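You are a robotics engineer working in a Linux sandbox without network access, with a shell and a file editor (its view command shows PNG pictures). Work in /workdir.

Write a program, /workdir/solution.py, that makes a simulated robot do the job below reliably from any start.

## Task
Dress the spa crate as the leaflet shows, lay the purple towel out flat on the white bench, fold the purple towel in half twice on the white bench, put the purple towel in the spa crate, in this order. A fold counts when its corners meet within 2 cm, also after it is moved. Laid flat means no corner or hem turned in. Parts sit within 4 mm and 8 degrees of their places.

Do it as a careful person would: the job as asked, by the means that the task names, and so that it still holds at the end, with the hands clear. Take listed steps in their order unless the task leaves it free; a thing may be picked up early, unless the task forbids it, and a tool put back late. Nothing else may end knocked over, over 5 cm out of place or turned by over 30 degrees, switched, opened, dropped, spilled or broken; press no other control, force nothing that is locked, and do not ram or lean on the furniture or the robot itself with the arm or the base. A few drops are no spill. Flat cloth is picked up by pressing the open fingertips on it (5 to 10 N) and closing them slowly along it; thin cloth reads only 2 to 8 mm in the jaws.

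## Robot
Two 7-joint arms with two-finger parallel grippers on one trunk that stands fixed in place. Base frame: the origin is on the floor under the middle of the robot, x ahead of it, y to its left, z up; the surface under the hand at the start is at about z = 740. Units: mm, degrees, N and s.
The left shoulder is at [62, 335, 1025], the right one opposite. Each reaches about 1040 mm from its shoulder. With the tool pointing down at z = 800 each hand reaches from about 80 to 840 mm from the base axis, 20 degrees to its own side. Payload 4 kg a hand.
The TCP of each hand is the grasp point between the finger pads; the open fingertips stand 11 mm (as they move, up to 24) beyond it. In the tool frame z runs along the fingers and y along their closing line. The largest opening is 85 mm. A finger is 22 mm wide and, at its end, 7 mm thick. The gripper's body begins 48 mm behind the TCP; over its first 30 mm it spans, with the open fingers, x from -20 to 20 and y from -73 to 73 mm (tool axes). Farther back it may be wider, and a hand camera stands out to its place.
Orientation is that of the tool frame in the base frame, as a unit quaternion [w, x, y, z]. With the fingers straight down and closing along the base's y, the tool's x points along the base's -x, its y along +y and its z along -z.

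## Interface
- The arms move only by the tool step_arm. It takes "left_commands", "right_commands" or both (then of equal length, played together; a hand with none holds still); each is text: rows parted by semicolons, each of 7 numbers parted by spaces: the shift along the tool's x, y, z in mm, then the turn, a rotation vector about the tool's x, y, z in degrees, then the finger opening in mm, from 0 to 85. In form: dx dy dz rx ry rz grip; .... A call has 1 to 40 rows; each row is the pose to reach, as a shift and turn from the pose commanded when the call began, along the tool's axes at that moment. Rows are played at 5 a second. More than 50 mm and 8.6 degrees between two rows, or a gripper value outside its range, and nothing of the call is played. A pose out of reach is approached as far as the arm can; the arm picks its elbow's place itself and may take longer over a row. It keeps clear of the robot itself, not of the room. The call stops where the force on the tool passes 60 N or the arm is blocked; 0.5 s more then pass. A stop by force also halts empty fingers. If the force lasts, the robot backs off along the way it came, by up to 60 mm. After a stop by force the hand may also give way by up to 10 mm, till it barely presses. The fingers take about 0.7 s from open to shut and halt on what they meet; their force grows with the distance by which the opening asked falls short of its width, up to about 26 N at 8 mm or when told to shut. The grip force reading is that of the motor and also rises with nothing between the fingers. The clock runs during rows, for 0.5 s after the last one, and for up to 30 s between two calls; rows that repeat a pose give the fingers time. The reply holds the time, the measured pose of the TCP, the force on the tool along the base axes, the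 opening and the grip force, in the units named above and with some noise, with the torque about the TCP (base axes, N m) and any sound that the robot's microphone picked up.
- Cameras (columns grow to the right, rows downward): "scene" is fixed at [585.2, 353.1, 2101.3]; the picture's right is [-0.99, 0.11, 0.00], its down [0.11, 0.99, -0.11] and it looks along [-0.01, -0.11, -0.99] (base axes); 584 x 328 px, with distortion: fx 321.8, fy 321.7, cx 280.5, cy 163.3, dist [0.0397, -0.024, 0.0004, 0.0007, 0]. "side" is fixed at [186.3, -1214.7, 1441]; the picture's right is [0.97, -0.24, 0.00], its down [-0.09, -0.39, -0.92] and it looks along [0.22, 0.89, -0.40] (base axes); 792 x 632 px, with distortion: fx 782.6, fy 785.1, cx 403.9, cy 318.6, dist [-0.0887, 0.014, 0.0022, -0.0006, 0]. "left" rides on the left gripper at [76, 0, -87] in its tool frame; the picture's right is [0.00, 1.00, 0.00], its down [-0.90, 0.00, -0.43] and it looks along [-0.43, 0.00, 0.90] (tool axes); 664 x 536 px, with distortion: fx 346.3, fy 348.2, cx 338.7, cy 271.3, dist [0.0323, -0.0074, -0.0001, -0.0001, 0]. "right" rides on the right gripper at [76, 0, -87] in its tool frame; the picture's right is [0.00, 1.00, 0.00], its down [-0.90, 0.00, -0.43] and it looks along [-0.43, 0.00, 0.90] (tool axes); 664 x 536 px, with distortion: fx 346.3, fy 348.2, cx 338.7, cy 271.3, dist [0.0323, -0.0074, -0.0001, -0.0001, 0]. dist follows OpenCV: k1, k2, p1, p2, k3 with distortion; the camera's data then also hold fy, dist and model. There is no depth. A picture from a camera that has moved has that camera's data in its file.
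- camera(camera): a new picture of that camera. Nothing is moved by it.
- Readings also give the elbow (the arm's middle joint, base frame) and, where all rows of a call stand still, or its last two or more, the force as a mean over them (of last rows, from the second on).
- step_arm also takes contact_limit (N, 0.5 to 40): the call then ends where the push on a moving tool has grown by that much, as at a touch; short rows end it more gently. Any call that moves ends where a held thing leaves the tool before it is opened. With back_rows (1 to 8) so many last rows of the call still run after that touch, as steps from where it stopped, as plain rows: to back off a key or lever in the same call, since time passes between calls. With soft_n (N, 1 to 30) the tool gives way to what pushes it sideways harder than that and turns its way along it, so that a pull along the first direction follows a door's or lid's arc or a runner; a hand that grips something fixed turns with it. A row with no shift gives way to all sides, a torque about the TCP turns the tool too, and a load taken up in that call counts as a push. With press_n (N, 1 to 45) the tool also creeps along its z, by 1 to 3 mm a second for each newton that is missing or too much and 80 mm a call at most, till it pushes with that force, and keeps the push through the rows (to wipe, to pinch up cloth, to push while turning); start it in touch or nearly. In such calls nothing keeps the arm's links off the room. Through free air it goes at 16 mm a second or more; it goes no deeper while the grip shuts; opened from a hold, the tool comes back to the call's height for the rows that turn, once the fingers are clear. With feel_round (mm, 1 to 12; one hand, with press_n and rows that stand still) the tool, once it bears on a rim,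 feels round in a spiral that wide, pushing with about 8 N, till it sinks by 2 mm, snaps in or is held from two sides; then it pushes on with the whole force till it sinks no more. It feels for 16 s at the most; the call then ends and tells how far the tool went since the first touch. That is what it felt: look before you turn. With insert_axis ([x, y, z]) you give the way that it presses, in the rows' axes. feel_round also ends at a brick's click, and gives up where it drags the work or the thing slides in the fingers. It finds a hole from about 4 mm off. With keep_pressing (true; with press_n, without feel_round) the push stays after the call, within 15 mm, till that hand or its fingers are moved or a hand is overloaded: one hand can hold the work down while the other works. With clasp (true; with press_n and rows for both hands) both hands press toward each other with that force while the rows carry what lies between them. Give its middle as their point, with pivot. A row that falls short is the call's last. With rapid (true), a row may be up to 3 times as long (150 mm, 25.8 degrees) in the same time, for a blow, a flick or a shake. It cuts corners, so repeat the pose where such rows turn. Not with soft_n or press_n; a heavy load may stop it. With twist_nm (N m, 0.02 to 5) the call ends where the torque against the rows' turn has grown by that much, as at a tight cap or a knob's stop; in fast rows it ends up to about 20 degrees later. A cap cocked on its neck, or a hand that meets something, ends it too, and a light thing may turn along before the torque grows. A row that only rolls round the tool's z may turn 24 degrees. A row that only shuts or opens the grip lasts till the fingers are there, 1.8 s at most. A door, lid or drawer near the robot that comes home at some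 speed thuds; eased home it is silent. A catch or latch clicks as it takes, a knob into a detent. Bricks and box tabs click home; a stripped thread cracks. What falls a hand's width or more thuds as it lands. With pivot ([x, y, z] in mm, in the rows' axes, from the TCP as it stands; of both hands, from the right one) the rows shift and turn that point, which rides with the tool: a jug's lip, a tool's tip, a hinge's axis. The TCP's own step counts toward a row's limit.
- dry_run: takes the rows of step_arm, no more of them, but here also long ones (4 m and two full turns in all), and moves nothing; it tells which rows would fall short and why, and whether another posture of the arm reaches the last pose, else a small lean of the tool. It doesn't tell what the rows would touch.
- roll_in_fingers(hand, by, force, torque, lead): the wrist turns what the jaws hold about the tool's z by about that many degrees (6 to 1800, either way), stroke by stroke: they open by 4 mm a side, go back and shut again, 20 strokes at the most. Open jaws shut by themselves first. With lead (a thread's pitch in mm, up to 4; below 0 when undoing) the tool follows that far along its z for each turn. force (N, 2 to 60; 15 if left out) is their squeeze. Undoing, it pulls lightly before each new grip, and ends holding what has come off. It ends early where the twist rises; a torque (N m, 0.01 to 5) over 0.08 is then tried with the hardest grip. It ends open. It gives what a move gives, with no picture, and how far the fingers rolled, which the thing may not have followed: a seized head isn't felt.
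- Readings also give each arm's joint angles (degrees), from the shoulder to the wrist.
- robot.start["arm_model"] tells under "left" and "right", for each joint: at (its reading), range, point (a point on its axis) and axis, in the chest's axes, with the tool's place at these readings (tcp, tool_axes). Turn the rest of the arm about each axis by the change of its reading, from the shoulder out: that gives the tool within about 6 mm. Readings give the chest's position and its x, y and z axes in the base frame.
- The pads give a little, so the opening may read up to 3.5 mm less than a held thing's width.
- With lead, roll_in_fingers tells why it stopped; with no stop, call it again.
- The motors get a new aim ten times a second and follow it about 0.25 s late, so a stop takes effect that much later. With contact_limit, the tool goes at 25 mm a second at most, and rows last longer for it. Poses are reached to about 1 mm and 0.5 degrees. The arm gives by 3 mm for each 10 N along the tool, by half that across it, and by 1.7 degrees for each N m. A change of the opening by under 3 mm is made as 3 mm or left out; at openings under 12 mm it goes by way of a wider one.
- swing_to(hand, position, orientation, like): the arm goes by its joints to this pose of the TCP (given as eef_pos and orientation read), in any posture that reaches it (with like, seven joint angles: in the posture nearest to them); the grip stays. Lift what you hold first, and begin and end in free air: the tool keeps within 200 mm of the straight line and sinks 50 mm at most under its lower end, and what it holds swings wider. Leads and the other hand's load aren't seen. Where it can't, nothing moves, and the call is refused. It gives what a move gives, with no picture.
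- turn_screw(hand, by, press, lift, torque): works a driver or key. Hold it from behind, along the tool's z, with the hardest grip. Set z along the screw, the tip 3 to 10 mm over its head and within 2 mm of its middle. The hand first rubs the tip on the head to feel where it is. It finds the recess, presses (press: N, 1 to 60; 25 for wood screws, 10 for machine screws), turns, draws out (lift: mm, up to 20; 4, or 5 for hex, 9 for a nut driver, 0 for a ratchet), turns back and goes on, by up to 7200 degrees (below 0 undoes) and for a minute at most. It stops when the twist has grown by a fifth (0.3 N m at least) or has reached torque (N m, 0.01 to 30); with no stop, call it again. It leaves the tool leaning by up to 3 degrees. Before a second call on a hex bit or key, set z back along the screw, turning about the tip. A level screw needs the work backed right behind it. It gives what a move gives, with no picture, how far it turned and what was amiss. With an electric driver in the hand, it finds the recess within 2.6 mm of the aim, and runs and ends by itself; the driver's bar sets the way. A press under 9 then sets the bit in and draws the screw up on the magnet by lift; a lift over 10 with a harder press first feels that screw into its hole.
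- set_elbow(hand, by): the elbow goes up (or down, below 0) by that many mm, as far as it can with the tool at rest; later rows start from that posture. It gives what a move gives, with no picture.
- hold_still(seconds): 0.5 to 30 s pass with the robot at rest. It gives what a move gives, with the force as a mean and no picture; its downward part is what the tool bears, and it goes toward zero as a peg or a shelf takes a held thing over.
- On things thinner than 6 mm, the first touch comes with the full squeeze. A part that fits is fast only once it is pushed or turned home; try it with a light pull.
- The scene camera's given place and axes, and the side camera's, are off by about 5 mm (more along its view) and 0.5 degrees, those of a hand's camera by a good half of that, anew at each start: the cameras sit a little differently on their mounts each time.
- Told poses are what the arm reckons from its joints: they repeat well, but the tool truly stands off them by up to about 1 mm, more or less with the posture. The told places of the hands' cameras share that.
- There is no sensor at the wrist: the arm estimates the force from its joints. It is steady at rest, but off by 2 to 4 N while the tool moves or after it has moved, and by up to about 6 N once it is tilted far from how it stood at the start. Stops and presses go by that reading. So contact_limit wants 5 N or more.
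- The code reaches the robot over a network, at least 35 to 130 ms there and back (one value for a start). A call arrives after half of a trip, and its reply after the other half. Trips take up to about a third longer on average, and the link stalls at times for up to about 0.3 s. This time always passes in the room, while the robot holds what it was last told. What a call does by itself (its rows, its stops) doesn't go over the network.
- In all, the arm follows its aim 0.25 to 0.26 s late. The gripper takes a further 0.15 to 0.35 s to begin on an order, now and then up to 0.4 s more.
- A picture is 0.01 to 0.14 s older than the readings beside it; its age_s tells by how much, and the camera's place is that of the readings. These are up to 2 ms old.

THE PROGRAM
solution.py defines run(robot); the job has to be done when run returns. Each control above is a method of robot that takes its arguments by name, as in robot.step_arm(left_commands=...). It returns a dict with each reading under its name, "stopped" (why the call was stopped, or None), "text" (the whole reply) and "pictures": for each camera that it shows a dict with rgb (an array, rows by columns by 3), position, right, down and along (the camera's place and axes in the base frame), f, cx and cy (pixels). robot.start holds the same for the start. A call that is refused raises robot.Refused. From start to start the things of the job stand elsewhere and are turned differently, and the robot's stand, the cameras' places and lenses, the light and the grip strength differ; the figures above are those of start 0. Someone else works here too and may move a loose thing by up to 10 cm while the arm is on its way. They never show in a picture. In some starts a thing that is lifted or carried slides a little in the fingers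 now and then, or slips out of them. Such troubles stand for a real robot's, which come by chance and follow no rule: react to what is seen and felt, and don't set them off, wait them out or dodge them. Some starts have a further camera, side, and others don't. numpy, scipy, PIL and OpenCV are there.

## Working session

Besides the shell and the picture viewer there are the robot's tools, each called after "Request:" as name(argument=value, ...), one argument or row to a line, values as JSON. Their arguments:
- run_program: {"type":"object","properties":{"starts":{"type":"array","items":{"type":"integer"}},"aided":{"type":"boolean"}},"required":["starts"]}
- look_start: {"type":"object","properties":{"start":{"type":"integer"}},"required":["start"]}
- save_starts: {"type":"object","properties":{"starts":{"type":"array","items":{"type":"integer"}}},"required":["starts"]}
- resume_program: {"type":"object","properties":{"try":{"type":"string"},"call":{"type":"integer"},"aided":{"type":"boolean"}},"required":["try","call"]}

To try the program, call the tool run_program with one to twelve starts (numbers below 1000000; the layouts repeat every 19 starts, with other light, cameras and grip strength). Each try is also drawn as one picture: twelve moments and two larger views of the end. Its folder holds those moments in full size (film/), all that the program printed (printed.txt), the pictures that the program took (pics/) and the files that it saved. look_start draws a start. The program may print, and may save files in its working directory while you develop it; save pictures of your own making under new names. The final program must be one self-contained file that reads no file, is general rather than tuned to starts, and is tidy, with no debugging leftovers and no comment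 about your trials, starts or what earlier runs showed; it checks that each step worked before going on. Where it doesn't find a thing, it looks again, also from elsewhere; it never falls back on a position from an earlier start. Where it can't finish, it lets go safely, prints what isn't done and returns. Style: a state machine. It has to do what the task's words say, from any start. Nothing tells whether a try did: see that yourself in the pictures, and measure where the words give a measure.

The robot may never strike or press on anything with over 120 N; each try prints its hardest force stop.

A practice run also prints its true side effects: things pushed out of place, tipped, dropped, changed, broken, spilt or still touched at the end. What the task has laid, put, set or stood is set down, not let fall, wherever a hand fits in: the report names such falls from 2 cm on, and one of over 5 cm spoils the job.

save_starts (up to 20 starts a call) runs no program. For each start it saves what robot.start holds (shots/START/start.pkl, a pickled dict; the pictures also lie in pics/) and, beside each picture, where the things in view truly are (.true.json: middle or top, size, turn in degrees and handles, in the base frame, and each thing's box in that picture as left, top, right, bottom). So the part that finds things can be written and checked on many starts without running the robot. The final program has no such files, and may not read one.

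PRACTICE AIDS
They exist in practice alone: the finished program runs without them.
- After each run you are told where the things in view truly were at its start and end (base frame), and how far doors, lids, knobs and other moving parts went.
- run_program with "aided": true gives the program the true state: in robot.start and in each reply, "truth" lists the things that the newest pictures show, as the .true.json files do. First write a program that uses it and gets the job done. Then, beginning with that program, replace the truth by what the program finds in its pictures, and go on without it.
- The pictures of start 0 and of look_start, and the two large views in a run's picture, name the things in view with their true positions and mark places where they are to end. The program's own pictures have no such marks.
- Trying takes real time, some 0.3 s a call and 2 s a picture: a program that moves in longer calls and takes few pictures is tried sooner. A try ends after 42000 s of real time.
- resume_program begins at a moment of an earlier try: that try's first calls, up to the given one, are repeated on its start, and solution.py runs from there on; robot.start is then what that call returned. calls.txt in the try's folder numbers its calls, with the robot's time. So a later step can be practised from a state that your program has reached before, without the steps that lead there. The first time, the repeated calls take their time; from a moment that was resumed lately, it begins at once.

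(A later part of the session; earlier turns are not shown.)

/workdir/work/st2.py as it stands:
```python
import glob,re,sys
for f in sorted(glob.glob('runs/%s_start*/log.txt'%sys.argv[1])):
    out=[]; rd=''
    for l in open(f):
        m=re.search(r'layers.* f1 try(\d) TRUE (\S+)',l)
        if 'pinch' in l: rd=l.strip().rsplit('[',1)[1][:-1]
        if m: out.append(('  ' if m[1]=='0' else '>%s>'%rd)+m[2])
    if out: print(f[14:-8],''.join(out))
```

```bash
cd /workdir && cat src/h_fold.py
```

```text
# ---------------------------------------------------------------- the job: the towel

HANG = np.array([520.0, 385.0, 1375.0])
CATCH = np.array([550.0, 400.0, 910.0])
CATCH_AXES = tool_axes(88, 72)
HEM_BULGE = np.array([4.0, 2.0])
TUNE = dict(closed=1, bite=52, rest=18, z=14, lean=0, tilt=0, tip=0, open=44, on=12, relay=11, gate=30)


class Lost(Exception):
    """The towel is not where it was seen, or not in the fingers."""


class TowelHands(Lookout):
    """Seeing, taking, carrying and laying down cloth."""

    def obstacles(self):
        return [*SURROUNDINGS, *self.scene.things()]

    def see_towel(self):
        """Looks from two sides, or more, until the whole outline shows."""
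        views = []
        for _ in range(6):
            place = at(np.clip(self.towel_place[:2], (380, -50), (700, 600)), BENCH_Z)
            views = views[-2:] + [self.view("left", place, 520, 12, views[-2:], grip=85)]
            outline = Outline(views)
            if outline.area and outline.whole and len(views) > 1:
                self.outline, self.towel_place = outline, outline.middle
                return outline
            if not outline.area:
                self.park(*HANDS)
                outline, views = Outline([self.rig.look("scene")]), []
            self.towel_place = 0.6 * outline.middle + 0.4 * outline.unseen if outline.area else at((450, 500), BENCH_Z)
        raise GiveUp("the towel doesn't show")

    def pinch(self, pinches, least=1.5, lift=28):
        """Presses the open fingers on the cloth and sweeps the outer finger up to the inner one."""
        rig, rows = self.rig, {}
        for hand, pinch in pinches.items():
            there = rig.travel({hand: pinch.tool(pinch.opening).moved(80 * UP)}, CLEAR_Z + 35, self.scene.solids(), pinch.opening)
            if not there or self.outline.mismatch(rig.look(hand), pinch.spot) > 0.2:
                raise Lost
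            rows[hand] = [(pinch.tool(pinch.opening).moved(z * UP), pinch.opening) for z in (55, 37, 23, 13, 6, 1, -1, -1)]
        rig.play(rows)
        for hand, pinch in pinches.items():
            start, shut = rig.pose(hand) @ pinch.tool(pinch.opening).inv(), 4 + 0.6 * pinch.rest
            widths = np.linspace(pinch.opening, shut + 8, int(pinch.opening - shut - 8) // 6 + 1)[1:]
            steps = [(width, width) for width in widths] + [(shut + more, 0) for more in (4, 1, 0, 0)]
            rows[hand] = [(start @ pinch.tool(width), grip) for width, grip in steps]
        rig.play(rows)
        self.check_hold(*pinches, least=least)
        if lift:
            rig.together({hand: [rig.pose(hand).moved(lift * UP)] for hand in pinches}, 14)

    def check_hold(self, *hands, least=0.8):
        if min(map(self.rig.opening, hands)) < least:
            raise Lost

    def carry(self, paths, step=25.0):
        """Carries cloth along {hand: [(point, the camera's side, swing), ...]}."""
        rig, poses = self.rig, {hand: [] for hand in paths}
        for hand, path in paths.items():
            pose = rig.pose(hand)
            for point, side, swing in path:
                pose = carry_pose(rig.arms[hand], self.obstacles(), point, side, swing, 45 * (point[2] < BENCH_Z + 35), pose)[0]
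                poses[hand].append(pose)
        for _ in range(3):
            stopped = rig.together(poses, step)
            self.check_hold(*paths)
            if not stopped:
                return
            if "left the tool" not in stopped:
                break
            first = np.argmin(sum(norm(Pose.stack(poses[hand]).p - rig.pose(hand).p) for hand in poses))
            poses = {hand: poses[hand][first:] for hand in poses}
        raise Lost

    def held_point(self, hand):
        return self.rig.pose(hand).apply(tip_reach(0) * UP)

    def release(self, ways, opening, tip=0.0):
        """One finger stays put on the cloth while the other opens along the hand's way and lets the edge down; then both rise."""
        rig, rows = self.rig, {}
        for hand, way in ways.items():
            here, now = rig.pose(hand), rig.opening(hand)
            rear, wide = -np.sign(here.R[:, 1] @ way), max(opening, now + 20)
            pin, widths = here.apply((0, rear * now / 2, tip_reach(now))), np.arange(max(13, now + 4), wide + 5, 5).clip(0, 85)
            rows[hand] = []
            for width in [widths[0], *widths, widths[-1], widths[-1]]:
                axes = from_rotvec(np.cross(way, UP) * tip * (width - now) / (wide - now)) @ here.R
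                rows[hand].append((Pose(pin - axes @ (0, rear * width / 2, tip_reach(width)), axes), width))
        rig.play(rows)
        rig.play({hand: [(track[-1][0].moved(z * UP), track[-1][1]) for z in (4, 10, 20, 35, 55, 80, 110)] for hand, track in rows.items()})

    def drop_hold(self, hand):
        self.release({hand: unit(at(self.rig.pose(hand).R[:, 1], 0))}, self.rig.opening(hand) + 30, 12)

    def lay(self, frame, span, depth, flanks):
        """Trails the cloth that hangs between the hands out on the bench, and lets go."""
        trail = frame.R[:, 0]

        def paths(stations, swing):
            return {hand: [(frame.apply((back, side * span / 2, height)), frame.yaw + flanks[hand], swing * trail)
                           for back, height in stations] for hand, side in zip(HANDS, (1, -1))}

        stations = lay_path(depth)
        self.carry(paths(stations[:1] + (0, 25), 10), 35)
        self.rig.note(self.rig.robot.hold_still(seconds=1.0))
        self.carry(paths(stations, 10))
        self.release({hand: -trail for hand in HANDS}, BITE + 13, 12)
        self.towel_place = frame.apply((depth / 2, 0, 0))

    def lay_down(self):
        """Lays down what the hands still hold of the towel, and lifts them clear."""
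        rig = self.rig
        shut = [hand for hand in HANDS if rig.grip[hand] == 0]
        holding = [hand for hand in shut if rig.opening(hand) > 0.8]
        high = any(self.held_point(hand)[2] > BENCH_Z + 40 for hand in holding)
        for hand in HANDS:
            if hand in shut and not (high and hand == holding[0]):
                self.drop_hold(hand)
            if high and hand != holding[0]:
                self.park(hand)
        if high:
            hand = holding[0]
            point, side = self.held_point(hand), bearing(rig.pose(hand).R[:, 1]) + 90
            for point in (at(point, max(point[2], 1000)), at((520, 470), 1000), at((330, 440), BENCH_Z + 15)):
                rig.move(hand, carry_pose(rig.arms[hand], self.obstacles(), point, side)[0], step=30)
            self.drop_hold(hand)
            self.towel_place = at((450, 460), BENCH_Z)


class Folder(TowelHands):
    """The states that spread the towel, fold it and put it in the crate."""

    folds, laid_areas, meetings, stowed = 0, None, (), None

    def let_down(self):
        self.lay_down()
        return self.study

    def study(self):
        """Chooses the next step from the towel's outline."""
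        self.count("handling the towel", 40)
        outline = self.see_towel()
        if self.scene.crate_holds(outline.middle):
            return self.check_stowed
        if self.folds and outline.is_folded(self.folds) and not self.meetings:
            return self.fold_across if self.folds == 1 else self.stow
        self.folds = 0
        if outline.is_flat():
            return self.fold_lengthwise
        self.pair, doubt = outline.long_edge()
        stuck = len(self.laid_areas or ()) > 1 and outline.area < min(self.laid_areas[-2] + 4000, 0.9 * LONG * SHORT)
        return self.spread if doubt < 3 and outline.area > 0.42 * LONG * SHORT and not stuck else self.hang

    def hang(self):
        """Takes the tip that stands out the most; of a towel that may be doubled, the top layer alone."""
        rig, outline, options = self.rig, self.outline, []
        for tip in outline.tips:
            pinch = plan_pinch(rig.arms["left"], self.obstacles(), tip.place + 44 * tip.inward, -tip.inward, 52, turns=(0, 25, -25))
            spot = tuple(np.round(tip.place[:2] / 40))
            options.append((pinch.merit + norm(tip.place - outline.middle) - 0.5 * max(tip.angle - 95, 0) - 40 * self.tries[spot], spot, pinch))
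        _, spot, pinch = max(options, key=lambda option: option[0])
        self.tries[spot] += 1
        layers = int(LONG * SHORT / outline.area + 0.5) if self.laid_areas is not None else 1
        for height in (20, 14, 8, 0)[-layers:]:
            self.pinch({"left": replace(pinch, spot=pinch.spot + height * UP)}, least=0)
            if rig.opening("left") > 1.5:
                break
        rig.shift("left", 45 * UP, step=20)
        return self.hold_up

    def hold_up(self):
        self.check_hold("left")
        self.rig.travel({"left": finger_pose(HANG, tool_axes(10, 35))}, 0, self.scene.solids(), step=35)
        self.check_hold("left")
        return self.catch

    def catch(self):
        """The lowest point of the hanging towel is a corner: the right hand takes it."""
        rig, solids, low, offsets = self.rig, self.scene.solids(), CATCH + 20 * UP, [105, -70]
        ahead, beside = unit(at(CATCH_AXES[:, 2], 0)), CATCH_AXES[:, 1]
        for _ in range(4):
            views, held = [], self.held_point("left")
            for offset in offsets:
                rig.travel({"right": Pose(low - 185 * ahead + offset * beside + 85 * UP, CATCH_AXES)}, 0, solids, 85)
                views.append(rig.look("right"))
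            self.check_hold("left")
            seen, offsets = lowest_point(views, held), offsets[::-1]
            if seen is None:
                low = at(held, 930 + 90 * (low[2] < 980))
                continue
            low, tool = seen, Pose(seen + 28 * UP, CATCH_AXES).backed(-6)
            path = [tool.backed(110).moved(-20 * UP), tool.backed(20).moved(-15 * UP), tool]
            top = at(held + CATCH - low, min(held[2] + CATCH[2] - low[2], HANG[2]))
            if comfort(rig.arms["right"], Pose.stack(path), 85, solids).min() < -10 and norm(top - held) > 25:
                self.carry({"left": [(top, 10, 0 * UP)]}, 10)
                low = low + top - held
            else:
                rig.move("right", *path, step=20, rest=1)
                rig.set_grip("right", 16, rows=6)
                rig.set_grip("right", 0)
                if rig.opening("right") > 1.5:
                    return self.lay_out
                rig.set_grip("right", 85)
                rig.move("right", path[0], step=20)
            rig.note(rig.robot.hold_still(seconds=4.0))
        raise Lost

    def lay_out(self):
        """Lays the towel down between the two points that the hands have taken."""
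        rig = self.rig
        span, depth = norm(self.held_point("left") - self.held_point("right")) - 5, LONG * SHORT / DIAGONAL
        frame = plan_lay(rig.arms, self.scene, np.array([(-25, -span / 2 - 20), (depth, -100), (depth, 100), (-25, span / 2 + 20)]))
        self.lay(frame, span, depth, {"left": 0, "right": 90})
        self.laid_areas, self.tries["taking a hem"] = (), 0
        return self.study

    def spread(self):
        """Takes the two ends of a long hem and lays the towel out from it."""
        rig, tips = self.rig, sorted(self.pair, key=lambda tip: -tip.place @ heading(80))
        along, depth = unit(tips[0].place - tips[1].place), SHORT - BITE
        inward = np.cross(UP, along) * np.sign(np.cross(UP, along) @ (self.outline.middle - tips[0].place))
        insets = [np.clip(40 / np.tan(np.radians(min(tip.angle, 89))), 22, 45) for tip in tips]
        span = min(norm(tips[0].place - tips[1].place) + 14, LONG) - sum(insets)
        frame = plan_lay(rig.arms, self.scene, np.array([(-BITE, -LONG / 2), (depth, -LONG / 2), (depth, LONG / 2), (-BITE, LONG / 2)]))
        pinches = {}
        for hand, tip, inset, side in zip(HANDS, tips, insets, (1, -1)):
            hem = tip.arm(-side * along)
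            square = np.cross(UP, hem) * np.sign(np.cross(UP, hem) @ tip.inward)
            turned = turn(UP, frame.yaw + 90 - bearing(along)) @ -square
            later = [(frame.apply((back, side * span / 2, height)), turned) for back, height in lay_path(depth)[[0, -1]]]
            pinches[hand] = plan_pinch(rig.arms[hand], self.obstacles(), tip.place + inset * hem + BITE * square, -square, BITE + 11,
                                       turns=(0, 20, -20), later=later)
        self.tries["taking a hem"] += 1
        if min(pinch.merit for pinch in pinches.values()) < -50 or self.tries["taking a hem"] > 2:
            return self.hang
        self.pinch(pinches)
        del self.tries["taking a hem"]
        flanks = {hand: 90 * np.round(wrap(pinches[hand].side - bearing(along) + 90) / 90) for hand in HANDS}
        if max(tip.flaw for tip in tips) > 1:
            high = int(tips[1].angle < tips[0].angle)
            low = frame.apply((170, (2 * high - 1) * 70, 110))
            points = {HANDS[1 - high]: low, HANDS[high]: low + (1 - 2 * high) * 150 * frame.R[:, 1] + 290 * UP}
            self.carry({hand: [(points[hand], frame.yaw + flanks[hand], 0 * UP)] for hand in HANDS}, 35)
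        self.lay(frame, span, depth, flanks)
        self.laid_areas = (*(self.laid_areas or ()), self.outline.area)
        return self.study

    def fold_lengthwise(self):
        """Both hands take the near corners to the far ones. The upper half goes a little to the left, as the next fold shifts it back."""
        rig, (frame, _), tips = self.rig, self.outline.box, self.outline.corners()
        ahead, left = frame.R.T[:2]
        meetings, pinches, paths = {}, {}, {}
        for hand, side, near, far, shift in zip(HANDS, (1, -1), tips[1::-1], tips[:1:-1], (2, -10)):
            meetings[hand] = Meeting(np.array([ahead, side * left]), far.place - HEM_BULGE[0] * ahead, (-1, shift))
            spot = near.place + INSET * near.arm(-side * left) + BITE * near.arm(ahead)
            pinches[hand] = plan_pinch(rig.arms[hand], self.obstacles(), spot, -ahead, BITE + 11, later=[(spot + 205 * ahead, -ahead)])
        self.pinch(pinches)
        self.carry({hand: [(pinch.spot + way * ahead + height * UP, pinch.side, 0 * UP) for way, height in ((22, 40), (100, 90), (145, 74))]
                    for hand, pinch in pinches.items()}, 18)
        for hand, side, flap in zip(HANDS, (1, -1), (27, 43)):
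            self.see_under(hand, meetings[hand], CLOTH_Z, 35)
            goal = meetings[hand].under + (6 - side * (INSET - 2)) * left - flap * ahead
            paths[hand] = [(goal - back * ahead + height * UP, pinches[hand].side, lean * ahead)
                           for back, height, lean in ((12, 38, 10), (0, 17, 16), (0, 6, 16))]
        self.carry(paths, 18)
        self.release({hand: ahead for hand in HANDS}, 44)
        self.folds, self.meetings, self.towel_place = 1, [meetings["right"], meetings["left"]], frame.apply((SHORT / 4, 0, 0))
        return self.measure_fold

    def see_under(self, hand, meeting, z, within):
        """Sees where the lower corner lies while the upper one is held up; tells whether it showed."""
        seen = Outline([self.rig.look(hand)], z).square_corner(meeting.under, meeting.outs, within)
        meeting.under = meeting.under if seen is None else seen - HEM_BULGE @ meeting.outs
        return seen is not None

    def see_layers(self, meeting, floor=0):
        """Looks down on corners that meet and notes the top one; gives how far the others stand out from under it, or None."""
        top_z = BENCH_Z + floor + 11 * self.folds
        view = self.view("left", at(meeting.under, top_z), 250, 0)
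        seen = layer_corners(view, meeting.under, meeting.outs, top_z, top_z - 6 * self.folds)
        if seen is None:
            return None
        self.outline, meeting.top = Outline([view], top_z - 3), seen[0]
        return meeting.outs @ (seen[1] - seen[0]) - 1.5

    def measure_fold(self):
        """Measures how well the corners of the last fold meet."""
        if not self.meetings:
            return self.study
        meeting = self.meetings[0]
        proud = self.see_layers(meeting)
        if proud is None:
            return self.start_over
        off = meeting.outs @ (meeting.top - meeting.under)
        if self.folds == 2:
            meeting.miss = np.minimum((7, 3) - proud, 0)
            if proud[0] > TUNE["relay"] and meeting.tries < 2:
                return self.lay_again
            if norm(np.maximum(proud, off)) > TUNE["gate"]:
                return self.start_over
        else:
            off = np.where(proud > 3, -proud, np.maximum(off, -2))
            meeting.under, meeting.miss = meeting.top - off @ meeting.outs, off - meeting.aim
            if norm(meeting.miss / (10, 9)) > 1 + 0.1 * meeting.tries or norm(off) > 16:
                return self.lay_again if meeting.tries < 5 else self.start_over
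        del self.meetings[0]
        return self.measure_fold

    def lay_again(self):
        """Pinches the upper half alone, by its corner, and lays that on the lower corner."""
        rig, meeting = self.rig, self.meetings[0]
        meeting.tries += 1
        out, before = meeting.outs[0], meeting.under
        top = meeting.top + 12 * (self.folds - 1) * UP
        spot = top - np.array([BITE, INSET]) @ meeting.outs + meeting.height * UP
        pinch = plan_pinch(rig.arms["left"], self.obstacles(), spot, out, BITE + 11)
        self.pinch({"left": pinch}, least=0, lift=0)
        if 1.5 < rig.opening("left") < 5.8:
            self.carry({"left": [(spot - back * out + height * UP, pinch.side, 0 * UP) for back, height in ((4, 20), (14, 38))]}, 14)
            if self.folds == 1:
                self.see_under("left", meeting, BENCH_Z + 4, 20)
            goal = top - (meeting.miss + (27, 20)) @ meeting.outs + meeting.under - before + 6 * UP
            self.carry({"left": [(goal - back * out + height * UP, pinch.side, lean * out)
                                 for back, height, lean in ((8, 28, 7), (0, 11, 12), (0, 0, 12))]}, 18)
        else:
            meeting.height += 1.5 if rig.opening("left") > 1.5 else -1.5
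        self.release({"left": out}, BITE + 9)
        return self.measure_fold

    def start_over(self):
        self.count("folding the towel", 8)
        self.folds = 0
        self.see_towel()
        return self.hang

    def fold_across(self):
        """The left hand takes the strip's near end, draws the strip toward the crate as it lifts, and lays it on the far end."""
        arm, (ahead, left) = self.rig.arms["left"], self.outline.box[0].R.T[:2]
        meeting = Meeting(np.array([left, ahead]), self.outline.corner((1, 1)) - 110 * left)
        spot = self.outline.corner((1, -1)) - 55 * ahead + 52 * left
        pinch = plan_pinch(arm, self.obstacles(), spot, -left, 65, 7, later=[(spot + 200 * left + 25 * UP, -left)])
        self.pinch({"left": pinch}, least=5)
        self.carry({"left": [(spot + way * left + height * UP, pinch.side, 0 * UP) for way, height in ((0, 175), (120, 150))]}, 20)
        if not self.see_under("left", meeting, CLOTH_Z + 6, 70):
            raise Lost
        meeting.under = meeting.under - 2 * left - ahead
        goal = meeting.under - 49 * ahead - 55 * left
        self.carry({"left": [(goal - back * left + height * UP, pinch.side, lean * left)
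                             for back, height, lean in ((100, 125, 0), (20, 60, 8), (0, 29, 14), (0, 15, 14))]}, 15)
        self.release({"left": left}, 65)
        self.folds, self.meetings, self.towel_place = 2, [meeting], goal - 60 * left
        return self.measure_fold

    def stow(self):
        """Takes the folded towel where its corners meet, and trails it into the crate."""
        rig, arm, (frame, size) = self.rig, self.rig.arms["left"], self.outline.box
        corner, (hold, depth) = frame.inv().apply(self.outline.corner((1, 1))), self.hold()
        start = frame @ hold
        self.watch_crate("left")
        solids, options = self.obstacles(), []
        for yaw, across in product((0, 180), (20, 30, 40)):
            place = Pose((across, 0, FLOOR), turn(UP, yaw)) @ hold.moved(TUNE['on'] * hold.R[:, 0])
            goal = self.scene.crate @ place
            later = [(goal.apply(point), goal.R[:, 0]) for point in ((0, 0, 15), (-depth, 0, depth + 170))]
            pinch = plan_pinch(arm, solids, start.p, start.R[:, 0], min(TUNE["bite"] + 13, 85), TUNE["rest"], later=later)
            options.append((pinch.merit - 0.4 * abs(across - 30) - 0.05 * yaw, pinch, place))
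        _, pinch, place = max(options, key=lambda option: option[0])
        self.pinch({"left": pinch}, least=8)
        self.carry({"left": [(start.apply((70 - depth, 0, depth + more)), pinch.side, 0 * UP) for more in (0, 160)]}, 20)
        for _ in range(3):
            goal = self.scene.crate @ place
            side = pinch.side + wrap(goal.yaw - start.yaw)
            over = carry_pose(arm, solids, goal.apply((12 - depth, 0, depth + 155)), side)[0]
            self.towel_place = goal.p
            rig.travel({"left": over}, 0, solids, step=25)
            self.check_hold("left")
            view = rig.look("left")
            if not (self.crate_has_moved(view) and self.follow_crate(view)):
                break
        self.trail(goal, side, depth)
        self.towel_place, laid = self.scene.crate.p, goal @ hold.inv()
        self.stowed = Meeting(laid.R.T[1::-1], laid.apply(corner))
        return self.study

    def hold(self):
        frame, size = self.outline.box
        if TUNE["closed"]:
            return Pose((0, TUNE["bite"] - size[1] / 2, 0), turn(UP, -90)), size[1] - TUNE["bite"]
        corner = frame.inv().apply(self.outline.corner((1, 1)))
        return Pose(corner - (45, TUNE["bite"], 0), turn(UP, 90)), corner[1] - TUNE["bite"] + size[1] / 2

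    def trail(self, goal, side, depth):
        stations = ((depth + 4, depth + 50), (depth + 4, depth + 15), (depth - 30, depth - 15), (depth - 70, depth - 48), (45, 62), (8, 30), (0, TUNE["z"]))
        self.carry({"left": [(goal.apply((-back, 0, height)), side, TUNE["lean" if back < 46 else "tilt"] * goal.R[:, 0]) for back, height in stations]}, 15)
        self.release({"left": goal.R[:, 0]}, TUNE["open"], TUNE["tip"])

    def check_stowed(self):
        """Sees that the towel lies within the crate's walls, still folded."""
        self.watch_crate("left")
        outline = self.outline
        if self.stowed and self.folds == 2 and outline.is_folded(2) and self.scene.crate_holds(outline.rim):
            proud = self.see_layers(self.stowed, FLOOR)
            if proud is not None and norm(proud) < 18:
                return self.check_job
        self.outline, self.stowed = outline, None
        return self.fetch

    def fetch(self):
        """Takes the towel out of the crate again by its middle."""
        self.count("putting the towel in the crate", 4)
        outline, self.folds = self.outline, 0
        spot = at(outline.grid.xy.reshape(-1, 2)[outline.depth.argmax()], BENCH_Z + FLOOR + 8)
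        pinch = plan_pinch(self.rig.arms["left"], self.obstacles(), spot, outline.box[0].R[:, 1], 50, turns=(0, 90, 180, -90))
        self.pinch({"left": pinch})
        self.carry({"left": [(spot + height * UP, pinch.side, 0 * UP) for height in (250, 350)]}, 20)
        return self.let_down


# ---------------------------------------------------------------- the job as a whole

class Job(Dresser, Folder):
    """Runs the states, one after the other, from the survey to the last check."""

    def turn_to_towel(self):
        if self.scene.towel:
            self.towel_place, self.scene.towel = self.scene.towel.pose.p, None
        return self.study

    def check_job(self):
        """Sees that the parts have stayed in their places while the towel was handled."""
        views = []
        for part in PARTS:
            if not self.confirm(part, "left", views):
                self.count("keeping the crate dressed", 2)
                return self.choose_part
        self.park(*HANDS)
        return None

    def let_all_go(self):
        """Sets down whatever the hands hold, and takes them away."""
        if self.loaded:
            self.put_back()
        else:
            self.lay_down()
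        self.park(*HANDS)

    def undone(self):
        steps = ["placing the " + part.name for part in PARTS if part not in self.scene.seated]
        return steps + ["laying the towel flat and folding it", "the second fold"][self.folds:] + ["putting the towel in the crate"] * (not self.stowed)

    def run(self):
        state = self.survey
        while state:
            try:
                state = state()
            except Lost:
                state = self.let_down
```

```bash
cd /workdir && python work/st2.py 029 2>&1 | tail -40; grep "layers.* f2" runs/029_start*/log.txt | cut -c1-220 | sed 's#runs/029_##; s#/log.txt##' | head -60
```

```text
1   +2,-8  +3,+2
12   -27,-5>4.3>-15,-4>5.3>+1,-13  -7,+0
14   -12,-7>3.7>+2,-11  +27,-10>4.3>-12,-3>5.3>+22,+2>4.3>+1,+4
17   -6,-2>4.3>-3,-7  +16,-4>3.2>+2,+1>4.3>+7,-3
3   -9,-13  -7,+6
4   +12,-12>4.3>+10,-11>4.0>-10,-11  -5,+6
5   +5,-7  +3,+1>4.3>-1,+3
6   -23,-11>3.6>-2,-11  -8,+0
8   -27,-11>5.5>+3,-14  -26,+1>4.0>-17,+6>3.5>-7,+3  -3,-8  -8,+7>8.4>-7,+4
9   -23,-8>3.6>-3,-10  -6,-1  -11,-5>3.6>+1,-14  +9,-5>4.4>-14,+4>4.8>+3,+3
start1:    layers #147 f2 try0 TRUE +3,+4 +9,+4 +0,+4 max 9 z [ 3  9 14 22] undererr -5,-4 toperr -0,+0 proud +8,-1 true +8,+0
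start1:    layers #270 f2 try0 TRUE +35,-22 +56,-37 +37,-21 max 67 z [ 8  8 10 20] undererr +14,-22 toperr +1,-1 proud +17,+1 true +19,+21
start12:    layers #257 f2 try0 TRUE -2,-8 +6,+5 -0,+8 max 16 z [ 6 10 12 22] undererr -1,-3 toperr -1,+2 proud +8,-2 true +6,+0
start12:    layers #296 f2 try0 TRUE -3,-3 +11,-8 -1,+17 max 27 z [ 8 14 18 14] undererr +13,+6 toperr +2,+2 proud -1,-3 true +12,+0
start14:    layers #181 f2 try0 TRUE +5,+10 +6,-0 -0,-1 max 12 z [ 3  7 15 29] undererr +5,-15 toperr -2,-0 proud +8,+10 true +6,+11
start14:    layers #306 f2 try0 TRUE -38,+18 +26,-1 +4,+24 max 66 z [ 8  8  8 11] undererr +25,-9 toperr -0,+0 proud +17,-1 true +22,+0
start17:    layers #164 f2 try0 TRUE -3,+9 +8,-3 -7,+3 max 17 z [ 3 10 13 28] undererr -5,-5 toperr -1,-0 proud +17,+4 true +16,+5
start17:    layers #174 f2 try1 TRUE -3,+9 +7,-2 +4,+7 max 15 z [ 3  9 11 29] undererr -5,-4 toperr +1,+2 proud +3,-0 true +3,+1
start17:    layers #298 f2 try0 TRUE +8,+48 +21,+36 -5,+69 max 69 z [ 8  8 14 11] undererr +2,+17 toperr +2,+1 proud +8,-1 true +26,-0
start3:    layers #110 f2 try0 TRUE +4,-7 +10,-16 -1,-6 max 19 z [ 4 10 16 18] undererr -6,-4 toperr -2,+1 proud +12,+4 true +11,+6
start3:    layers #120 f2 try1 TRUE +4,-6 +11,-16 -5,-1 max 22 z [ 4 10 16 22] undererr -7,-3 toperr -8,+6 proud +22,-2 true +16,+1
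start3:    layers #130 f2 try2 TRUE +5,-7 +11,-16 +8,+6 max 22 z [ 3  9 12  8] undererr -10,-2 toperr -0,-0 proud +0,+1 true +2,+0
start3:    layers #254 f2 try0 TRUE -6,+3 +14,-8 -5,+28 max 41 z [ 8 14 16  8] undererr +3,+15 toperr +3,-0 proud -1,-1 true +19,+0
start4:    layers #156 f2 try0 TRUE +5,-5 +14,+2 -1,+1 max 15 z [ 3  6 14 21] undererr -11,+1 toperr +7,-2 proud +15,+4 true +15,+1
start4:    layers #166 f2 try1 TRUE +5,-6 +13,+1 +5,+4 max 13 z [ 3  6 13 23] undererr -10,+0 toperr +7,+2 proud +7,-0 true +8,+0
start5:    layers #145 f2 try0 TRUE +4,-0 +8,+2 -1,-2 max 10 z [ 4 10 16 22] undererr -5,-3 toperr -1,+0 proud +10,+3 true +9,+4
start5:    layers #270 f2 try0 TRUE +19,+30 +28,+10 +18,+28 max 35 z [ 8  9 17 22] undererr +6,+19 toperr -0,+3 proud +9,+6 true +9,+2
start6:    layers #144 f2 try0 TRUE -0,-8 +6,-0 -7,+5 max 15 z [ 3  9 15 23] undererr -3,+0 toperr -1,+3 proud +13,-3 true +13,+0
start6:    layers #154 f2 try1 TRUE +1,-9 +6,-1 -5,+7 max 17 z [ 3  9 15 21] undererr -3,-1 toperr -0,+4 proud +10,+0 true +11,+0
start6:    layers #278 f2 try0 TRUE -4,+14 +11,-12 -8,+32 max 47 z [ 8 11 15  9] undererr -1,+3 toperr +0,-6 proud +3,+4 true +19,+0
start8:    layers #174 f2 try0 TRUE +3,-8 -7,+1 -12,+6 max 20 z [ 3  8 13 24] undererr -0,-7 toperr -0,+1 proud +15,-3 true +14,+0
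start8:    layers #182 f2 try1 TRUE +4,-8 -8,+1 -17,+9 max 27 z [ 3  8 13 19] undererr -4,-5 toperr +1,+1 proud +20,-3 true +21,+0
start8:    layers #192 f2 try2 TRUE +3,-8 -8,+1 -14,+11 max 25 z [ 3  8 13 18] undererr -4,-4 toperr -0,-1 proud +17,+2 true +17,+0
start8:    layers #281 f2 try0 TRUE +5,-7 +8,+1 -4,+5 max 15 z [ 3 10 16 19] undererr -6,-5 toperr -1,+1 proud +14,-2 true +12,+0
start8:    layers #291 f2 try1 TRUE +5,-7 +7,+2 +8,+9 max 16 z [ 3  9 15 21] undererr -4,-5 toperr +0,+0 proud -0,-1 true +0,+0
start8:    layers #318 f2 try0 TRUE +19,-43 +51,+11 +45,+34 max 81 z [ 8 13  8 11] undererr +27,+36 toperr -0,+2 proud +3,-0 true +6,+0
start9:    layers #123 f2 try0 TRUE -0,-6 +8,-5 -8,+0 max 17 z [ 3  9 18 31] undererr -2,-4 toperr -1,+2 proud +16,-3 true +16,+0
start9:    layers #131 f2 try1 TRUE -1,-7 +7,-5 -15,-1 max 22 z [ 3  9 17 38] undererr -2,-5 toperr -1,+1 proud +22,-1 true +22,+1
start9:    layers #139 f2 try2 TRUE -1,-7 +6,-5 -25,+1 max 32 z [ 3  9 17 44] undererr -2,-5 toperr -2,+1 proud +32,+0 true +31,+0
start9:    layers #270 f2 try0 TRUE +5,+9 +9,-7 -5,-5 max 17 z [ 4 10 15 27] undererr +4,-9 toperr -2,-0 proud +15,+12 true +15,+13
start9:    layers #280 f2 try1 TRUE +5,+8 +8,-6 -0,+9 max 17 z [ 4 11 15 23] undererr +8,-10 toperr +1,+1 proud +7,-3 true +8,-0
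start9:    layers #307 f2 try0 TRUE +4,+6 +18,-17 +1,+10 max 32 z [ 9 15 16 21] undererr +4,+2 toperr -0,-1 proud +9,-0 true +17,+0
```

```bash
cd /workdir && cat src/x_dbg.py | head -150; for s in 1 3 4 5 6 8 9 12 14 17; do echo == $s; grep -v "^  " runs/029_start$s/log.txt | awk '{printf "%s(%s) ", $1, $3}' | sed 's/t=//g' | cut -c1-900; echo; done
```

```text
import time as _time, json as _json, traceback as _tb
_LOG = open('log.txt', 'a')
np.set_printoptions(suppress=True, linewidth=200, precision=1)
def log(*a, **k):
    print(*a, file=_LOG, flush=True)
T0 = _time.time()
KNOWN = {}; LOOKS = []; CALLS = [0]
NAMES = {'jar': 'bath salts jar', 'bottle': 'citrus lotion bottle', 'candle': 'red votive candle', 'soap': 'guest soap', 'bow': 'yellow clip bow'}
def body(t):
    x = heading(t['yaw']); a = np.radians(t['tilt'])
    z = np.cos(a) * UP + np.sin(a) * heading(t['yaw'] - 90)
    return Pose(t['centre'], np.stack([x, np.cross(z, x), z], -1))
class Spy:
    def __init__(self, robot):
        self._r = robot; self.start = robot.start; self.Refused = robot.Refused; self.learn(robot.start); self.t = 0
    def learn(self, r):
        for t in r.get('truth', []):
            if 'centre' in t: KNOWN[t['name']] = t
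    def __getattr__(self, name):
        def call(**k):
            CALLS[0] += 1
            try: r = getattr(self._r, name)(**k)
            except self.Refused as e: log('    REFUSED', name, str(e)[:150]); raise
            self.learn(r); self.t = r.get('time', self.t); text = r.get('text', '')
            flags = [w for w in ('out of reach', 'leant', 'left the tool', 'heard') if w in text]
            if (r.get('stopped') or flags) and name != 'set_elbow':
                hands = [h for h in HANDS if h + '_commands' in k or k.get('hand') == h]
                log('    #%d %s' % (CALLS[0], name), (r.get('stopped') or '').replace('stopped in ', '').replace('the force on the tool changed', 'touch')[:42], flags, [l for l in text.split('\n') if 'heard' in l or 'leant' in l][:1], *[(h[0], r[h + '_eef_pos'], r[h + '_force'], r[h + '_opening']) for h in hands])
            if 'left_elbow' in r and norm(np.array(r['left_elbow']) - (-221, 418, 1436)) < 240: log('    elbow #%d' % CALLS[0], r['left_elbow'], r['left_eef_pos'])
            if name == 'swing_to' and self.t > 14: log('    #%d' % CALLS[0], name, k.get('hand'))
            return r
        return call
_look = Rig.look
def look(self, camera):
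    v = _look(self, camera); v.n = CALLS[0]
    m = self.mount.get(camera, Pose())
    LOOKS.append(dict(n=v.n, camera=camera, opening=v.opening, mount=[m.p.tolist(), m.R.tolist()], truth=dict(KNOWN)))
    _json.dump(LOOKS, open('looks.json', 'w'))
    return v
Rig.look = look
def err(part, pose):
    t = KNOWN.get(NAMES[part.name])
    if not t or pose is None: return 'none' if pose is None else str(pose.p)
    B = body(t); return 'err %s dz %.0f dx %.0f' % (pose.p - B.p, angle_between(pose.R[:, 2], B.R[:, 2]), 0 if part.round else angle_between(pose.R[:, 0], B.R[:, 0]))
_follow = follow_part
def follow_part(part, view, pose, *a, **k):
    r = _follow(part, view, pose, *a, **k)
    log('    follow #%d' % view.n, part.name, 'from', err(part, pose), '->', err(part, r)); return r
_pose_part = pose_part
def pose_part(part, patches, s):
    r = _pose_part(part, patches, s); t = KNOWN.get(NAMES[part.name])
    bad = t and (norm(r[0].p - t['centre']) > 4 or angle_between(r[0].R[:, 2], body(t).R[:, 2]) > 8)
    if bad and r[1] < 1 and len(patches) > 1 or part is getattr(JOB[0], 'part', None): log('    pose', [p.view.n for p in patches], part.name, err(part, r[0]), '%.1f' % r[1], 'BAD' if bad else '')
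    return r
_fit_crate = fit_crate
def fit_crate(views, crate, calibrate=False, covers=None):
    r = _fit_crate(views, crate, calibrate, covers); t = KNOWN.get('spa crate')
    if len(views) == 3 or (not calibrate and (r[2] < 0.75 * r[3] or r[2] < 70 or t and norm(r[0].p[:2] - t['centre'][:2]) > 2)):
        log('    crate', [v.n for v in views], 'err', (r[0].p - t['centre'])[:2] if t else r[0].p, 'share %d/%d' % r[2:], *(['mount', r[1].p] if calibrate else []))
    return r
JOB = [None]
def drive(job, state, limit=520):
    JOB[0] = job
    try:
        while state and job.rig.robot.t < limit:
            extra = ''
            if state.__name__ == 'take':
                t = job.transfer; a = job.scene.loose[job.part] @ t.grasp
                extra = '%s merit %.0f seat %s lean %.0f open %.0f hold %s %s' % (t.hand, t.merit, t.to_seat, angle_between(a.R[:, 2], -UP), t.take_opening, t.grasp.p, '' if t.to_seat else t.goal.p)
            if state.__name__ not in ('choose_part', 'plan', 'study', 'let_down', 'hold_up', 'measure_fold'):
                log('%s #%d t=%.0f real=%.0f' % (state.__name__, CALLS[0], job.rig.robot.t, _time.time() - T0), getattr(getattr(job, 'part', None), 'name', ''), extra)
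            try: state = state()
            except Lost:
                log('  LOST at', [l.strip().split(', ', 1)[1] for l in _tb.format_exc().splitlines() if 'File' in l][1:], [job.rig.opening(h) for h in HANDS]); state = job.let_down
    except Exception:
        log(''.join(_tb.format_exc().splitlines(True)[-6:]))
def dress_report():
    c = KNOWN.get('spa crate')
    if not c: return
    C = Pose(at(c['centre'], 740), turn(UP, c['yaw']))
    for p in PARTS:
        t = KNOWN.get(NAMES[p.name])
        if t: d = (C @ p.seat()).inv() @ body(t); log('RESULT', p.name, d.p, 'tilt', t['tilt'], '' if p.round else 'yaw %.0f' % wrap(d.yaw, 360 if p is BOW else 180))

import os as _os
import re as _re
_m = _re.search(r'(\d+)_start(\d+)', _os.getcwd()); RUN, START = (int(_m.group(1)), int(_m.group(2))) if _m else (0, 1)
def tcorners():
    t = KNOWN.get('purple towel'); return np.array(t['own_corners']) if t else np.zeros((4, 3))
def tw():
    t = KNOWN.get('purple towel')
    return 'T %s open %.2f top %.0f' % (' '.join('%d,%d,%d' % (c[0], c[1], c[2] - 740) for c in t['own_corners']), t['lies_open'], t['top_z'] - 740) if t else ''
def gaps():
    k = tcorners(); return 'gaps ' + ' '.join('%d%d:%.0f' % (i, j, norm((k[i] - k[j])[:2])) for i, j in combinations(range(4), 2) if norm(k[i] - k[j]) < 90)
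LAYERS = [0, 1, 2, 3]
def pack_frame(o):
    F = o.box[0]; q = F.inv().apply(tcorners()).mean(0)
    return F.R[:, 0] * np.sign(q[0]), F.R[:, 1] * (np.sign(q[1]) if abs(q[1]) > 40 else 1)
def offsets(o):
    k = tcorners()[LAYERS]; x, y = pack_frame(o); f = lambda d, s=1: '%+.0f,%+.0f' % (d @ x, s * d @ y)
    if norm(k[0] - k[3]) > 200: return 'STRIP far %s near %s z %s' % (f(k[1] - k[0]), f(k[2] - k[3], -1), k[:, 2] - 740)
    return 'PACK %.0f  %s z %s' % (max(norm((a - b)[:2]) for a in k for b in k), ' '.join(f(c - k[0]) for c in k[1:]), k[:, 2] - 740)
def which(p):
    k = tcorners(); d = norm((k - p)[:, :2] if p[2] < 760 else k - p); return 'c%d@%.0f' % (d.argmin(), d.min())
_see = TowelHands.see_towel
def see_towel(self):
    o = _see(self); pair, d = o.long_edge()
    if not self.folds and o.is_flat(): LAYERS[:] = [norm(tcorners() - o.corners()[i].place).argmin() for i in (3, 1, 0, 2)]
    log('  see #%d a%.3f box %s' % (CALLS[0], o.area / LONG / SHORT, o.box[1].round()), *([offsets(o)] if self.folds else ['doubt %.1f' % d, [which(t.place) for t in pair or ()], tw()]))
    return o
TowelHands.see_towel = see_towel
_pinch = TowelHands.pinch
def pinch(self, pinches, **k):
    text = ['%s %s %s lean %.0f/%.0f m%.0f' % (h[0], p.spot[:2].round(), which(p.spot), p.lean, p.roll, p.merit) for h, p in pinches.items()]
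    try: _pinch(self, pinches, **k)
    finally: log('  pinch #%d' % CALLS[0], text, [self.rig.opening(h) for h in pinches])
TowelHands.pinch = pinch
_mis = Outline.mismatch
def mismatch(self, view, place):
    m = _mis(self, view, place)
    if m > 0.1: log('    mismatch #%d %.2f' % (view.n, m))
    return m
Outline.mismatch = mismatch
_lowest = lowest_point
def lowest_point(views, top):
    r = _lowest(views, top); k = tcorners(); k = k[k[:, 2].argmin()]; log('    lowest #%d' % CALLS[0], k, 'err', None if r is None else (r - k).round()); return r
_release = TowelHands.release
def release(self, ways, *a, **k):
    log('  release #%d' % CALLS[0], [(h[0], self.held_point(h).round(), self.rig.opening(h), self.rig.force(h).round()) for h in ways]); _release(self, ways, *a, **k)
TowelHands.release = release
_plan_lay = plan_lay
def plan_lay(*a):
    f = _plan_lay(*a); log('  lay at', f.p[:2], '%.0f' % f.yaw); return f
def towel_only(job):
    def start():
        job.survey(); sc = job.scene
        job.towel_place, sc.towel, sc.loose = sc.towel.pose.p, None, {}
        sc.seated = {p: p.seat() for p in PARTS}; job.check_job = None
        return job.study
    return start


def near_ids(job, m):
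    k = tcorners()[LAYERS]
    return k if job.folds == 2 else k[[0, 1]] if norm(k[0] - m.under) < norm(k[3] - m.under) else k[[3, 2]]
def f2(v): return '%+.0f,%+.0f' % tuple(v)
_layers = Folder.see_layers
def see_layers(self, m, floor=0):
== 1
start(0) hang(72) catch(91) lay_out(154) spread(181) spread(227) fold_lengthwise(276) fold_across(326) stow(354) bench_stow(354) VAR() stow(383) bench_stow(383) VAR() stow(412) bench_stow(412) VAR() stow(442) bench_stow(442) VAR() stow(474) bench_stow(474) VAR() stow(503) bench_stow(503) VAR() stow(531) bench_stow(531) VAR() stow(560) VAR() done(600) END(T) 

== 3
start(0) hang(79) catch(96) lay_out(124) spread(151) fold_lengthwise(196) fold_across(240) lay_again(264) lay_again(279) stow(299) bench_stow(299) VAR() stow(327) bench_stow(327) VAR() stow(354) bench_stow(354) VAR() stow(382) bench_stow(382) VAR() stow(410) bench_stow(410) VAR() stow(438) bench_stow(438) VAR() stow(465) bench_stow(465) VAR() stow(493) VAR() done(532) END(T) 

== 4
start(0) hang(80) catch(98) lay_out(114) spread(142) spread(193) fold_lengthwise(239) lay_again(280) lay_again(303) fold_across(331) lay_again(356) stow(377) bench_stow(377) VAR() stow(406) bench_stow(406) VAR() stow(434) bench_stow(434) VAR() stow(462) bench_stow(462) VAR() stow(492) bench_stow(492) VAR() stow(521) bench_stow(521) VAR() stow(551) bench_stow(551) VAR() hang(580) catch(603) lay_out(623) spread(652) fold_lengthwise(695) END(T) 

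== 5
start(0) hang(76) catch(93) lay_out(116) spread(141) spread(190) fold_lengthwise(233) lay_again(273) fold_across(299) stow(328) bench_stow(328) VAR() stow(356) bench_stow(356) VAR() stow(383) bench_stow(383) VAR() stow(411) bench_stow(411) VAR() stow(438) bench_stow(438) VAR() stow(466) bench_stow(466) VAR() stow(494) bench_stow(494) VAR() stow(520) VAR() done(567) END(T) 

== 6
start(0) hang(76) catch(95) lay_out(120) spread(147) spread(192) fold_lengthwise(232) lay_again(271) fold_across(301) lay_again(324) stow(344) bench_stow(344) VAR() stow(373) bench_stow(373) VAR() stow(402) bench_stow(402) VAR() stow(431) bench_stow(431) VAR() stow(459) bench_stow(459) VAR() stow(485) bench_stow(485) VAR() stow(514) bench_stow(514) VAR() stow(543) VAR() done(583) END(T) 

== 8
start(0) hang(77) catch(93) lay_out(117) spread(145) spread(191) fold_lengthwise(234) lay_again(272) lay_again(298) lay_again(321) fold_across(347) lay_again(372) lay_again(386) hang(407) catch(424) lay_out(452) spread(479) fold_lengthwise(521) lay_again(560) fold_across(583) lay_again(608) stow(627) VAR() done(674) END(T) 

== 9
start(0) hang(77) catch(95) lay_out(127) spread(154) fold_lengthwise(200) lay_again(234) fold_across(263) lay_again(288) lay_again(302) start_over(315) hang(318) catch(336) lay_out(418) spread(444) fold_lengthwise(486) lay_again(521) lay_again(548) lay_again(570) fold_across(596) lay_again(621) stow(641) VAR() done(689) END(T) 

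== 12
start(0) hang(76) catch(94) lay_out(117) spread(148) spread(193) hang(238) catch(256) lay_out(290) hang(321) hang(329) hang(337) catch(361) lay_out(390) spread(420) fold_lengthwise(468) lay_again(508) lay_again(530) fold_across(555) stow(583) bench_stow(583) VAR() stow(610) VAR() done(650) END(T) 

== 14
start(0) hang(82) catch(98) lay_out(140) spread(168) spread(210) fold_lengthwise(260) lay_again(300) lay_again(326) lay_again(351) lay_again(374) fold_across(401) stow(429) bench_stow(429) VAR() stow(456) bench_stow(456) VAR() stow(484) bench_stow(484) VAR() stow(512) bench_stow(512) VAR() stow(541) bench_stow(541) VAR() stow(568) bench_stow(568) VAR() stow(595) bench_stow(595) VAR() stow(624) VAR() done(667) END(T) 

== 17
start(0) hang(72) catch(91) lay_out(112) spread(138) spread(180) fold_lengthwise(224) lay_again(266) lay_again(295) lay_again(316) fold_across(341) lay_again(364) stow(383) bench_stow(383) VAR() stow(412) bench_stow(412) VAR() stow(438) bench_stow(438) VAR() stow(466) bench_stow(466) VAR() stow(494) bench_stow(494) VAR() stow(523) bench_stow(523) VAR() stow(550) bench_stow(550) VAR() stow(577) VAR() done(618) END(T) 
```

```bash
cd /workdir && ls runs/029_start1 | head -20; ls runs/029_start1/pics | head -8; for r in $(ls runs | cut -d_ -f1 | sort -u | tail -16); do n=$(ls -d runs/${r}_* | wc -l); echo -n "$r n=$n: "; for d in $(ls -d runs/${r}_* | head -6); do grep -o "t=[0-9]* real=[0-9]*" $d/log.txt 2>/dev/null | tail -1 | tr '\n' ';'; done; echo; done
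```

```text
calls.txt
film
film.png
log.txt
looks.json
pics
printed.txt
solution.py
000_left.json
000_left.png
000_right.json
000_right.png
000_scene.json
000_scene.png
000_side.json
000_side.png
014 n=12: 
015 n=6: t=416 real=2800;t=303 real=1988;t=416 real=2615;t=399 real=2663;t=400 real=2529;t=318 real=2018;
016 n=1: 
017 n=12: t=374 real=966;t=722 real=2995;t=573 real=1468;t=622 real=1657;t=651 real=1622;t=456 real=1133;
018 n=12: t=1096 real=4764;t=1084 real=6729;t=1097 real=4099;t=656 real=2069;t=736 real=3369;t=684 real=2910;
019 n=1: 
020 n=1: 
021 n=12: t=753 real=5311;t=187 real=1047;t=756 real=5548;t=759 real=5418;t=750 real=5155;t=735 real=5246;
022 n=12: t=715 real=5778;t=690 real=6055;t=724 real=5927;t=709 real=5627;t=721 real=5830;t=625 real=5166;
023 n=12: t=559 real=3640;t=644 real=4989;t=683 real=4620;t=579 real=3999;t=556 real=4484;t=582 real=4765;
024 n=1: 
025 n=12: t=708 real=4619;t=710 real=5792;t=708 real=5027;t=700 real=4906;t=722 real=5322;t=723 real=5476;
026 n=12: t=720 real=3398;t=552 real=2226;t=468 real=1953;t=658 real=2987;t=490 real=1964;t=495 real=2035;
027 n=12: t=705 real=1943;t=318 real=843;t=1127 real=6476;t=1145 real=6141;t=812 real=3707;t=429 real=1185;
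028 n=12: t=786 real=3998;t=758 real=3958;t=800 real=4164;t=709 real=1677;t=707 real=1719;t=716 real=1675;
029 n=12: t=600 real=5468;t=650 real=5298;t=667 real=5860;t=618 real=5773;t=489 real=1716;t=534 real=1710;
```

```bash
cd /workdir && sed -n 150,220p src/x_dbg.py; cat src/y_run.py; grep -n "HELD\|VAR\|see #\|release\|pinch #" runs/029_start1/log.txt | tail -48 | cut -c1-200
```

```text
def see_layers(self, m, floor=0):
    r = _layers(self, m, floor); k = near_ids(self, m); low = (k[:self.folds] @ m.outs.T).max(0)
    log('    layers #%d f%d try%d' % (CALLS[0], self.folds, m.tries), 'TRUE', *[f2(m.outs @ (c - k[0])) for c in k[1:]], 'max %.0f' % max(norm((a - b)[:2]) for a in k for b in k), 'z', (k[:, 2] - 740).astype(int), 'undererr', f2(m.outs @ m.under - low),
        *(['NONE'] if r is None else ['toperr', f2(m.outs @ (m.top - k[-1])), 'proud', f2(r), 'true', f2((k @ m.outs.T).max(0) - m.outs @ k[-1])]))
    return r
Folder.see_layers = see_layers
_under = Folder.see_under
def see_under(self, hand, m, z, within):
    r = _under(self, hand, m, z, within); k = tcorners(); k = k[(k[:, 2] < 762) & (norm((k - m.under)[:, :2]) < 60)]
    log('    under #%d' % CALLS[0], hand[0], r, *[f2(m.outs @ (m.under - c)) for c in k]); return r
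Folder.see_under = see_under
_sb = Dresser.see_bow_in_hand
def see_bow_in_hand(self, view):
    a = view.tool @ self.in_hand; _sb(self, view); log('    inhand #%d' % view.n, err(BOW, a), '->', err(BOW, view.tool @ self.in_hand))
Dresser.see_bow_in_hand = see_bow_in_hand


def run(robot):
    job = Job(robot)
    try:
        job.run()
        print("Done: the crate is dressed and the folded towel lies in it.")
    except (GiveUp, robot.Refused) as reason:
        print("Stopped: %s. Not done: %s." % (reason, "; ".join(job.undone()) or "the last check"))
        job.let_all_go()
25:  pinch #98 ['l [510. 686.] c3@44 lean 0/0 m-4', 'r [510. 329.] c0@44 lean 25/0 m-10'] [4.8, 4.5]
26:  release #101 [('l', array([355., 716., 747.]), 4.5, array([-0., -0.,  4.])), ('r', array([312., 343., 748.]), 4.5, array([0., 2., 3.]))]
30:  see #112 a1.001 box [282. 420.] doubt 0.2 ['c1@1', 'c2@2'] T 269,330,4 543,301,3 580,718,3 314,739,5 open 0.99 top 10
32:  pinch #119 ['l [347. 713.] c3@42 lean -5/0 m-9', 'r [307. 347.] c0@42 lean 10/0 m-4'] [4.8, 4.5]
35:  release #123 [('l', array([549., 702., 749.]), 4.5, array([-1.,  1.,  4.])), ('r', array([503., 335., 753.]), 4.5, array([1., 0., 3.]))]
38:  see #135 a0.508 box [143. 431.] STRIP far +3,+2 near +2,-8 z [ 3. 17. 15.  3.]
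40:  pinch #140 ['l [489. 359.] c0@70 lean 0/28 m-0'] [8.3]
42:  release #143 [('l', array([522., 590., 761.]), 8.3, array([-2.,  1.,  8.]))]
44:  see #151 a0.274 box [146. 221.] PACK 9  +4,+3 +4,+8 +4,+0 z [ 3.  9. 14. 22.]
47:VAR 0
48:  pinch #156 ['l [500. 490.] c2@168 lean 0/28 m-0'] [9.6]
49:  HELD 43,62,-21 12,63,-18 -1,53,-11 -9,65,8 r10
50:  release #159 [('l', array([499., 490., 756.]), 9.6, array([0., 2., 4.]))]
51:  see #165 a0.266 box [147. 225.] PACK 43  -3,+23 -17,+40 -7,+28 z [ 3.  3.  6. 16.]
54:VAR 4
55:  pinch #170 ['l [530. 593.] c2@59 lean -5/22 m-4'] [16.0]
56:  HELD 13,-40,14 20,-36,9 18,-27,12 11,-37,37 r16
57:  release #173 [('l', array([538., 582., 755.]), 16.0, array([-1., -1.,  5.]))]
58:  see #179 a0.270 box [151. 223.] PACK 39  -2,+24 -18,+34 -7,+23 z [ 3.  4.  6. 19.]
61:VAR 2
62:  pinch #184 ['l [516. 486.] c2@142 lean 0/28 m-0'] [16.0]
63:  HELD 20,68,6 10,59,-9 3,47,-15 -11,67,9 r16
64:  release #187 [('l', array([502., 502., 757.]), 15.7, array([-1.,  3.,  6.]))]
65:  see #193 a0.279 box [153. 227.] PACK 49  -14,+28 -25,+42 -6,+25 z [ 3.  3.  3. 16.]
68:VAR 4
69:  pinch #198 ['l [533. 592.] c2@62 lean 0/22 m-3'] [18.4]
70:  HELD 7,-48,15 10,-35,8 9,-22,-1 13,-39,30 r16
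71:  release #201 [('l', array([536., 582., 755.]), 14.1, array([-1., -1.,  6.]))]
72:  see #207 a0.286 box [157. 228.] PACK 48  -17,+28 -26,+40 -10,+23 z [ 3.  3.  4. 16.]
75:VAR 0
76:  pinch #212 ['l [513. 473.] c2@155 lean 0/28 m-0'] [11.2]
77:  HELD 9,68,-0 3,53,-13 -3,38,-16 -17,59,11 r11
78:  release #215 [('l', array([502., 485., 756.]), 11.2, array([-0.,  3.,  4.]))]
79:  see #221 a0.281 box [160. 225.] PACK 48  -17,+25 -31,+37 -14,+22 z [ 3.  3.  3. 16.]
82:VAR 4
83:  pinch #226 ['l [533. 589.] c2@65 lean 0/22 m-3'] [17.9]
84:  HELD 7,-50,17 9,-35,9 8,-23,0 16,-33,28 r18
85:  release #229 [('l', array([538., 580., 754.]), 17.6, array([-0.,  0.,  5.]))]
86:  see #235 a0.281 box [159. 226.] PACK 48  -15,+26 -29,+39 -14,+22 z [ 3.  3.  4. 15.]
89:VAR 2
90:  pinch #240 ['l [519. 485.] c2@144 lean 0/28 m-0'] [16.0]
91:  HELD 12,70,9 5,60,-2 -3,49,-10 -22,67,15 r15
92:  release #243 [('l', array([502., 502., 757.]), 14.4, array([-0.,  3.,  5.]))]
93:  see #249 a0.283 box [153. 230.] PACK 49  -12,+25 -22,+44 -8,+29 z [ 3.  3.  3. 14.]
95:VAR 13
96:  pinch #256 ['l [492. 495.] c2@154 lean 0/28 m-1'] [14.4]
98:  release #260 [('l', array([570., 129., 761.]), 12.0, array([-3.,  1.,  2.]))]
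99:  see #266 a0.297 box [166. 242.] PACK 67  -22,+35 -36,+57 -21,+37 z [ 8.  8. 10. 20.]
```

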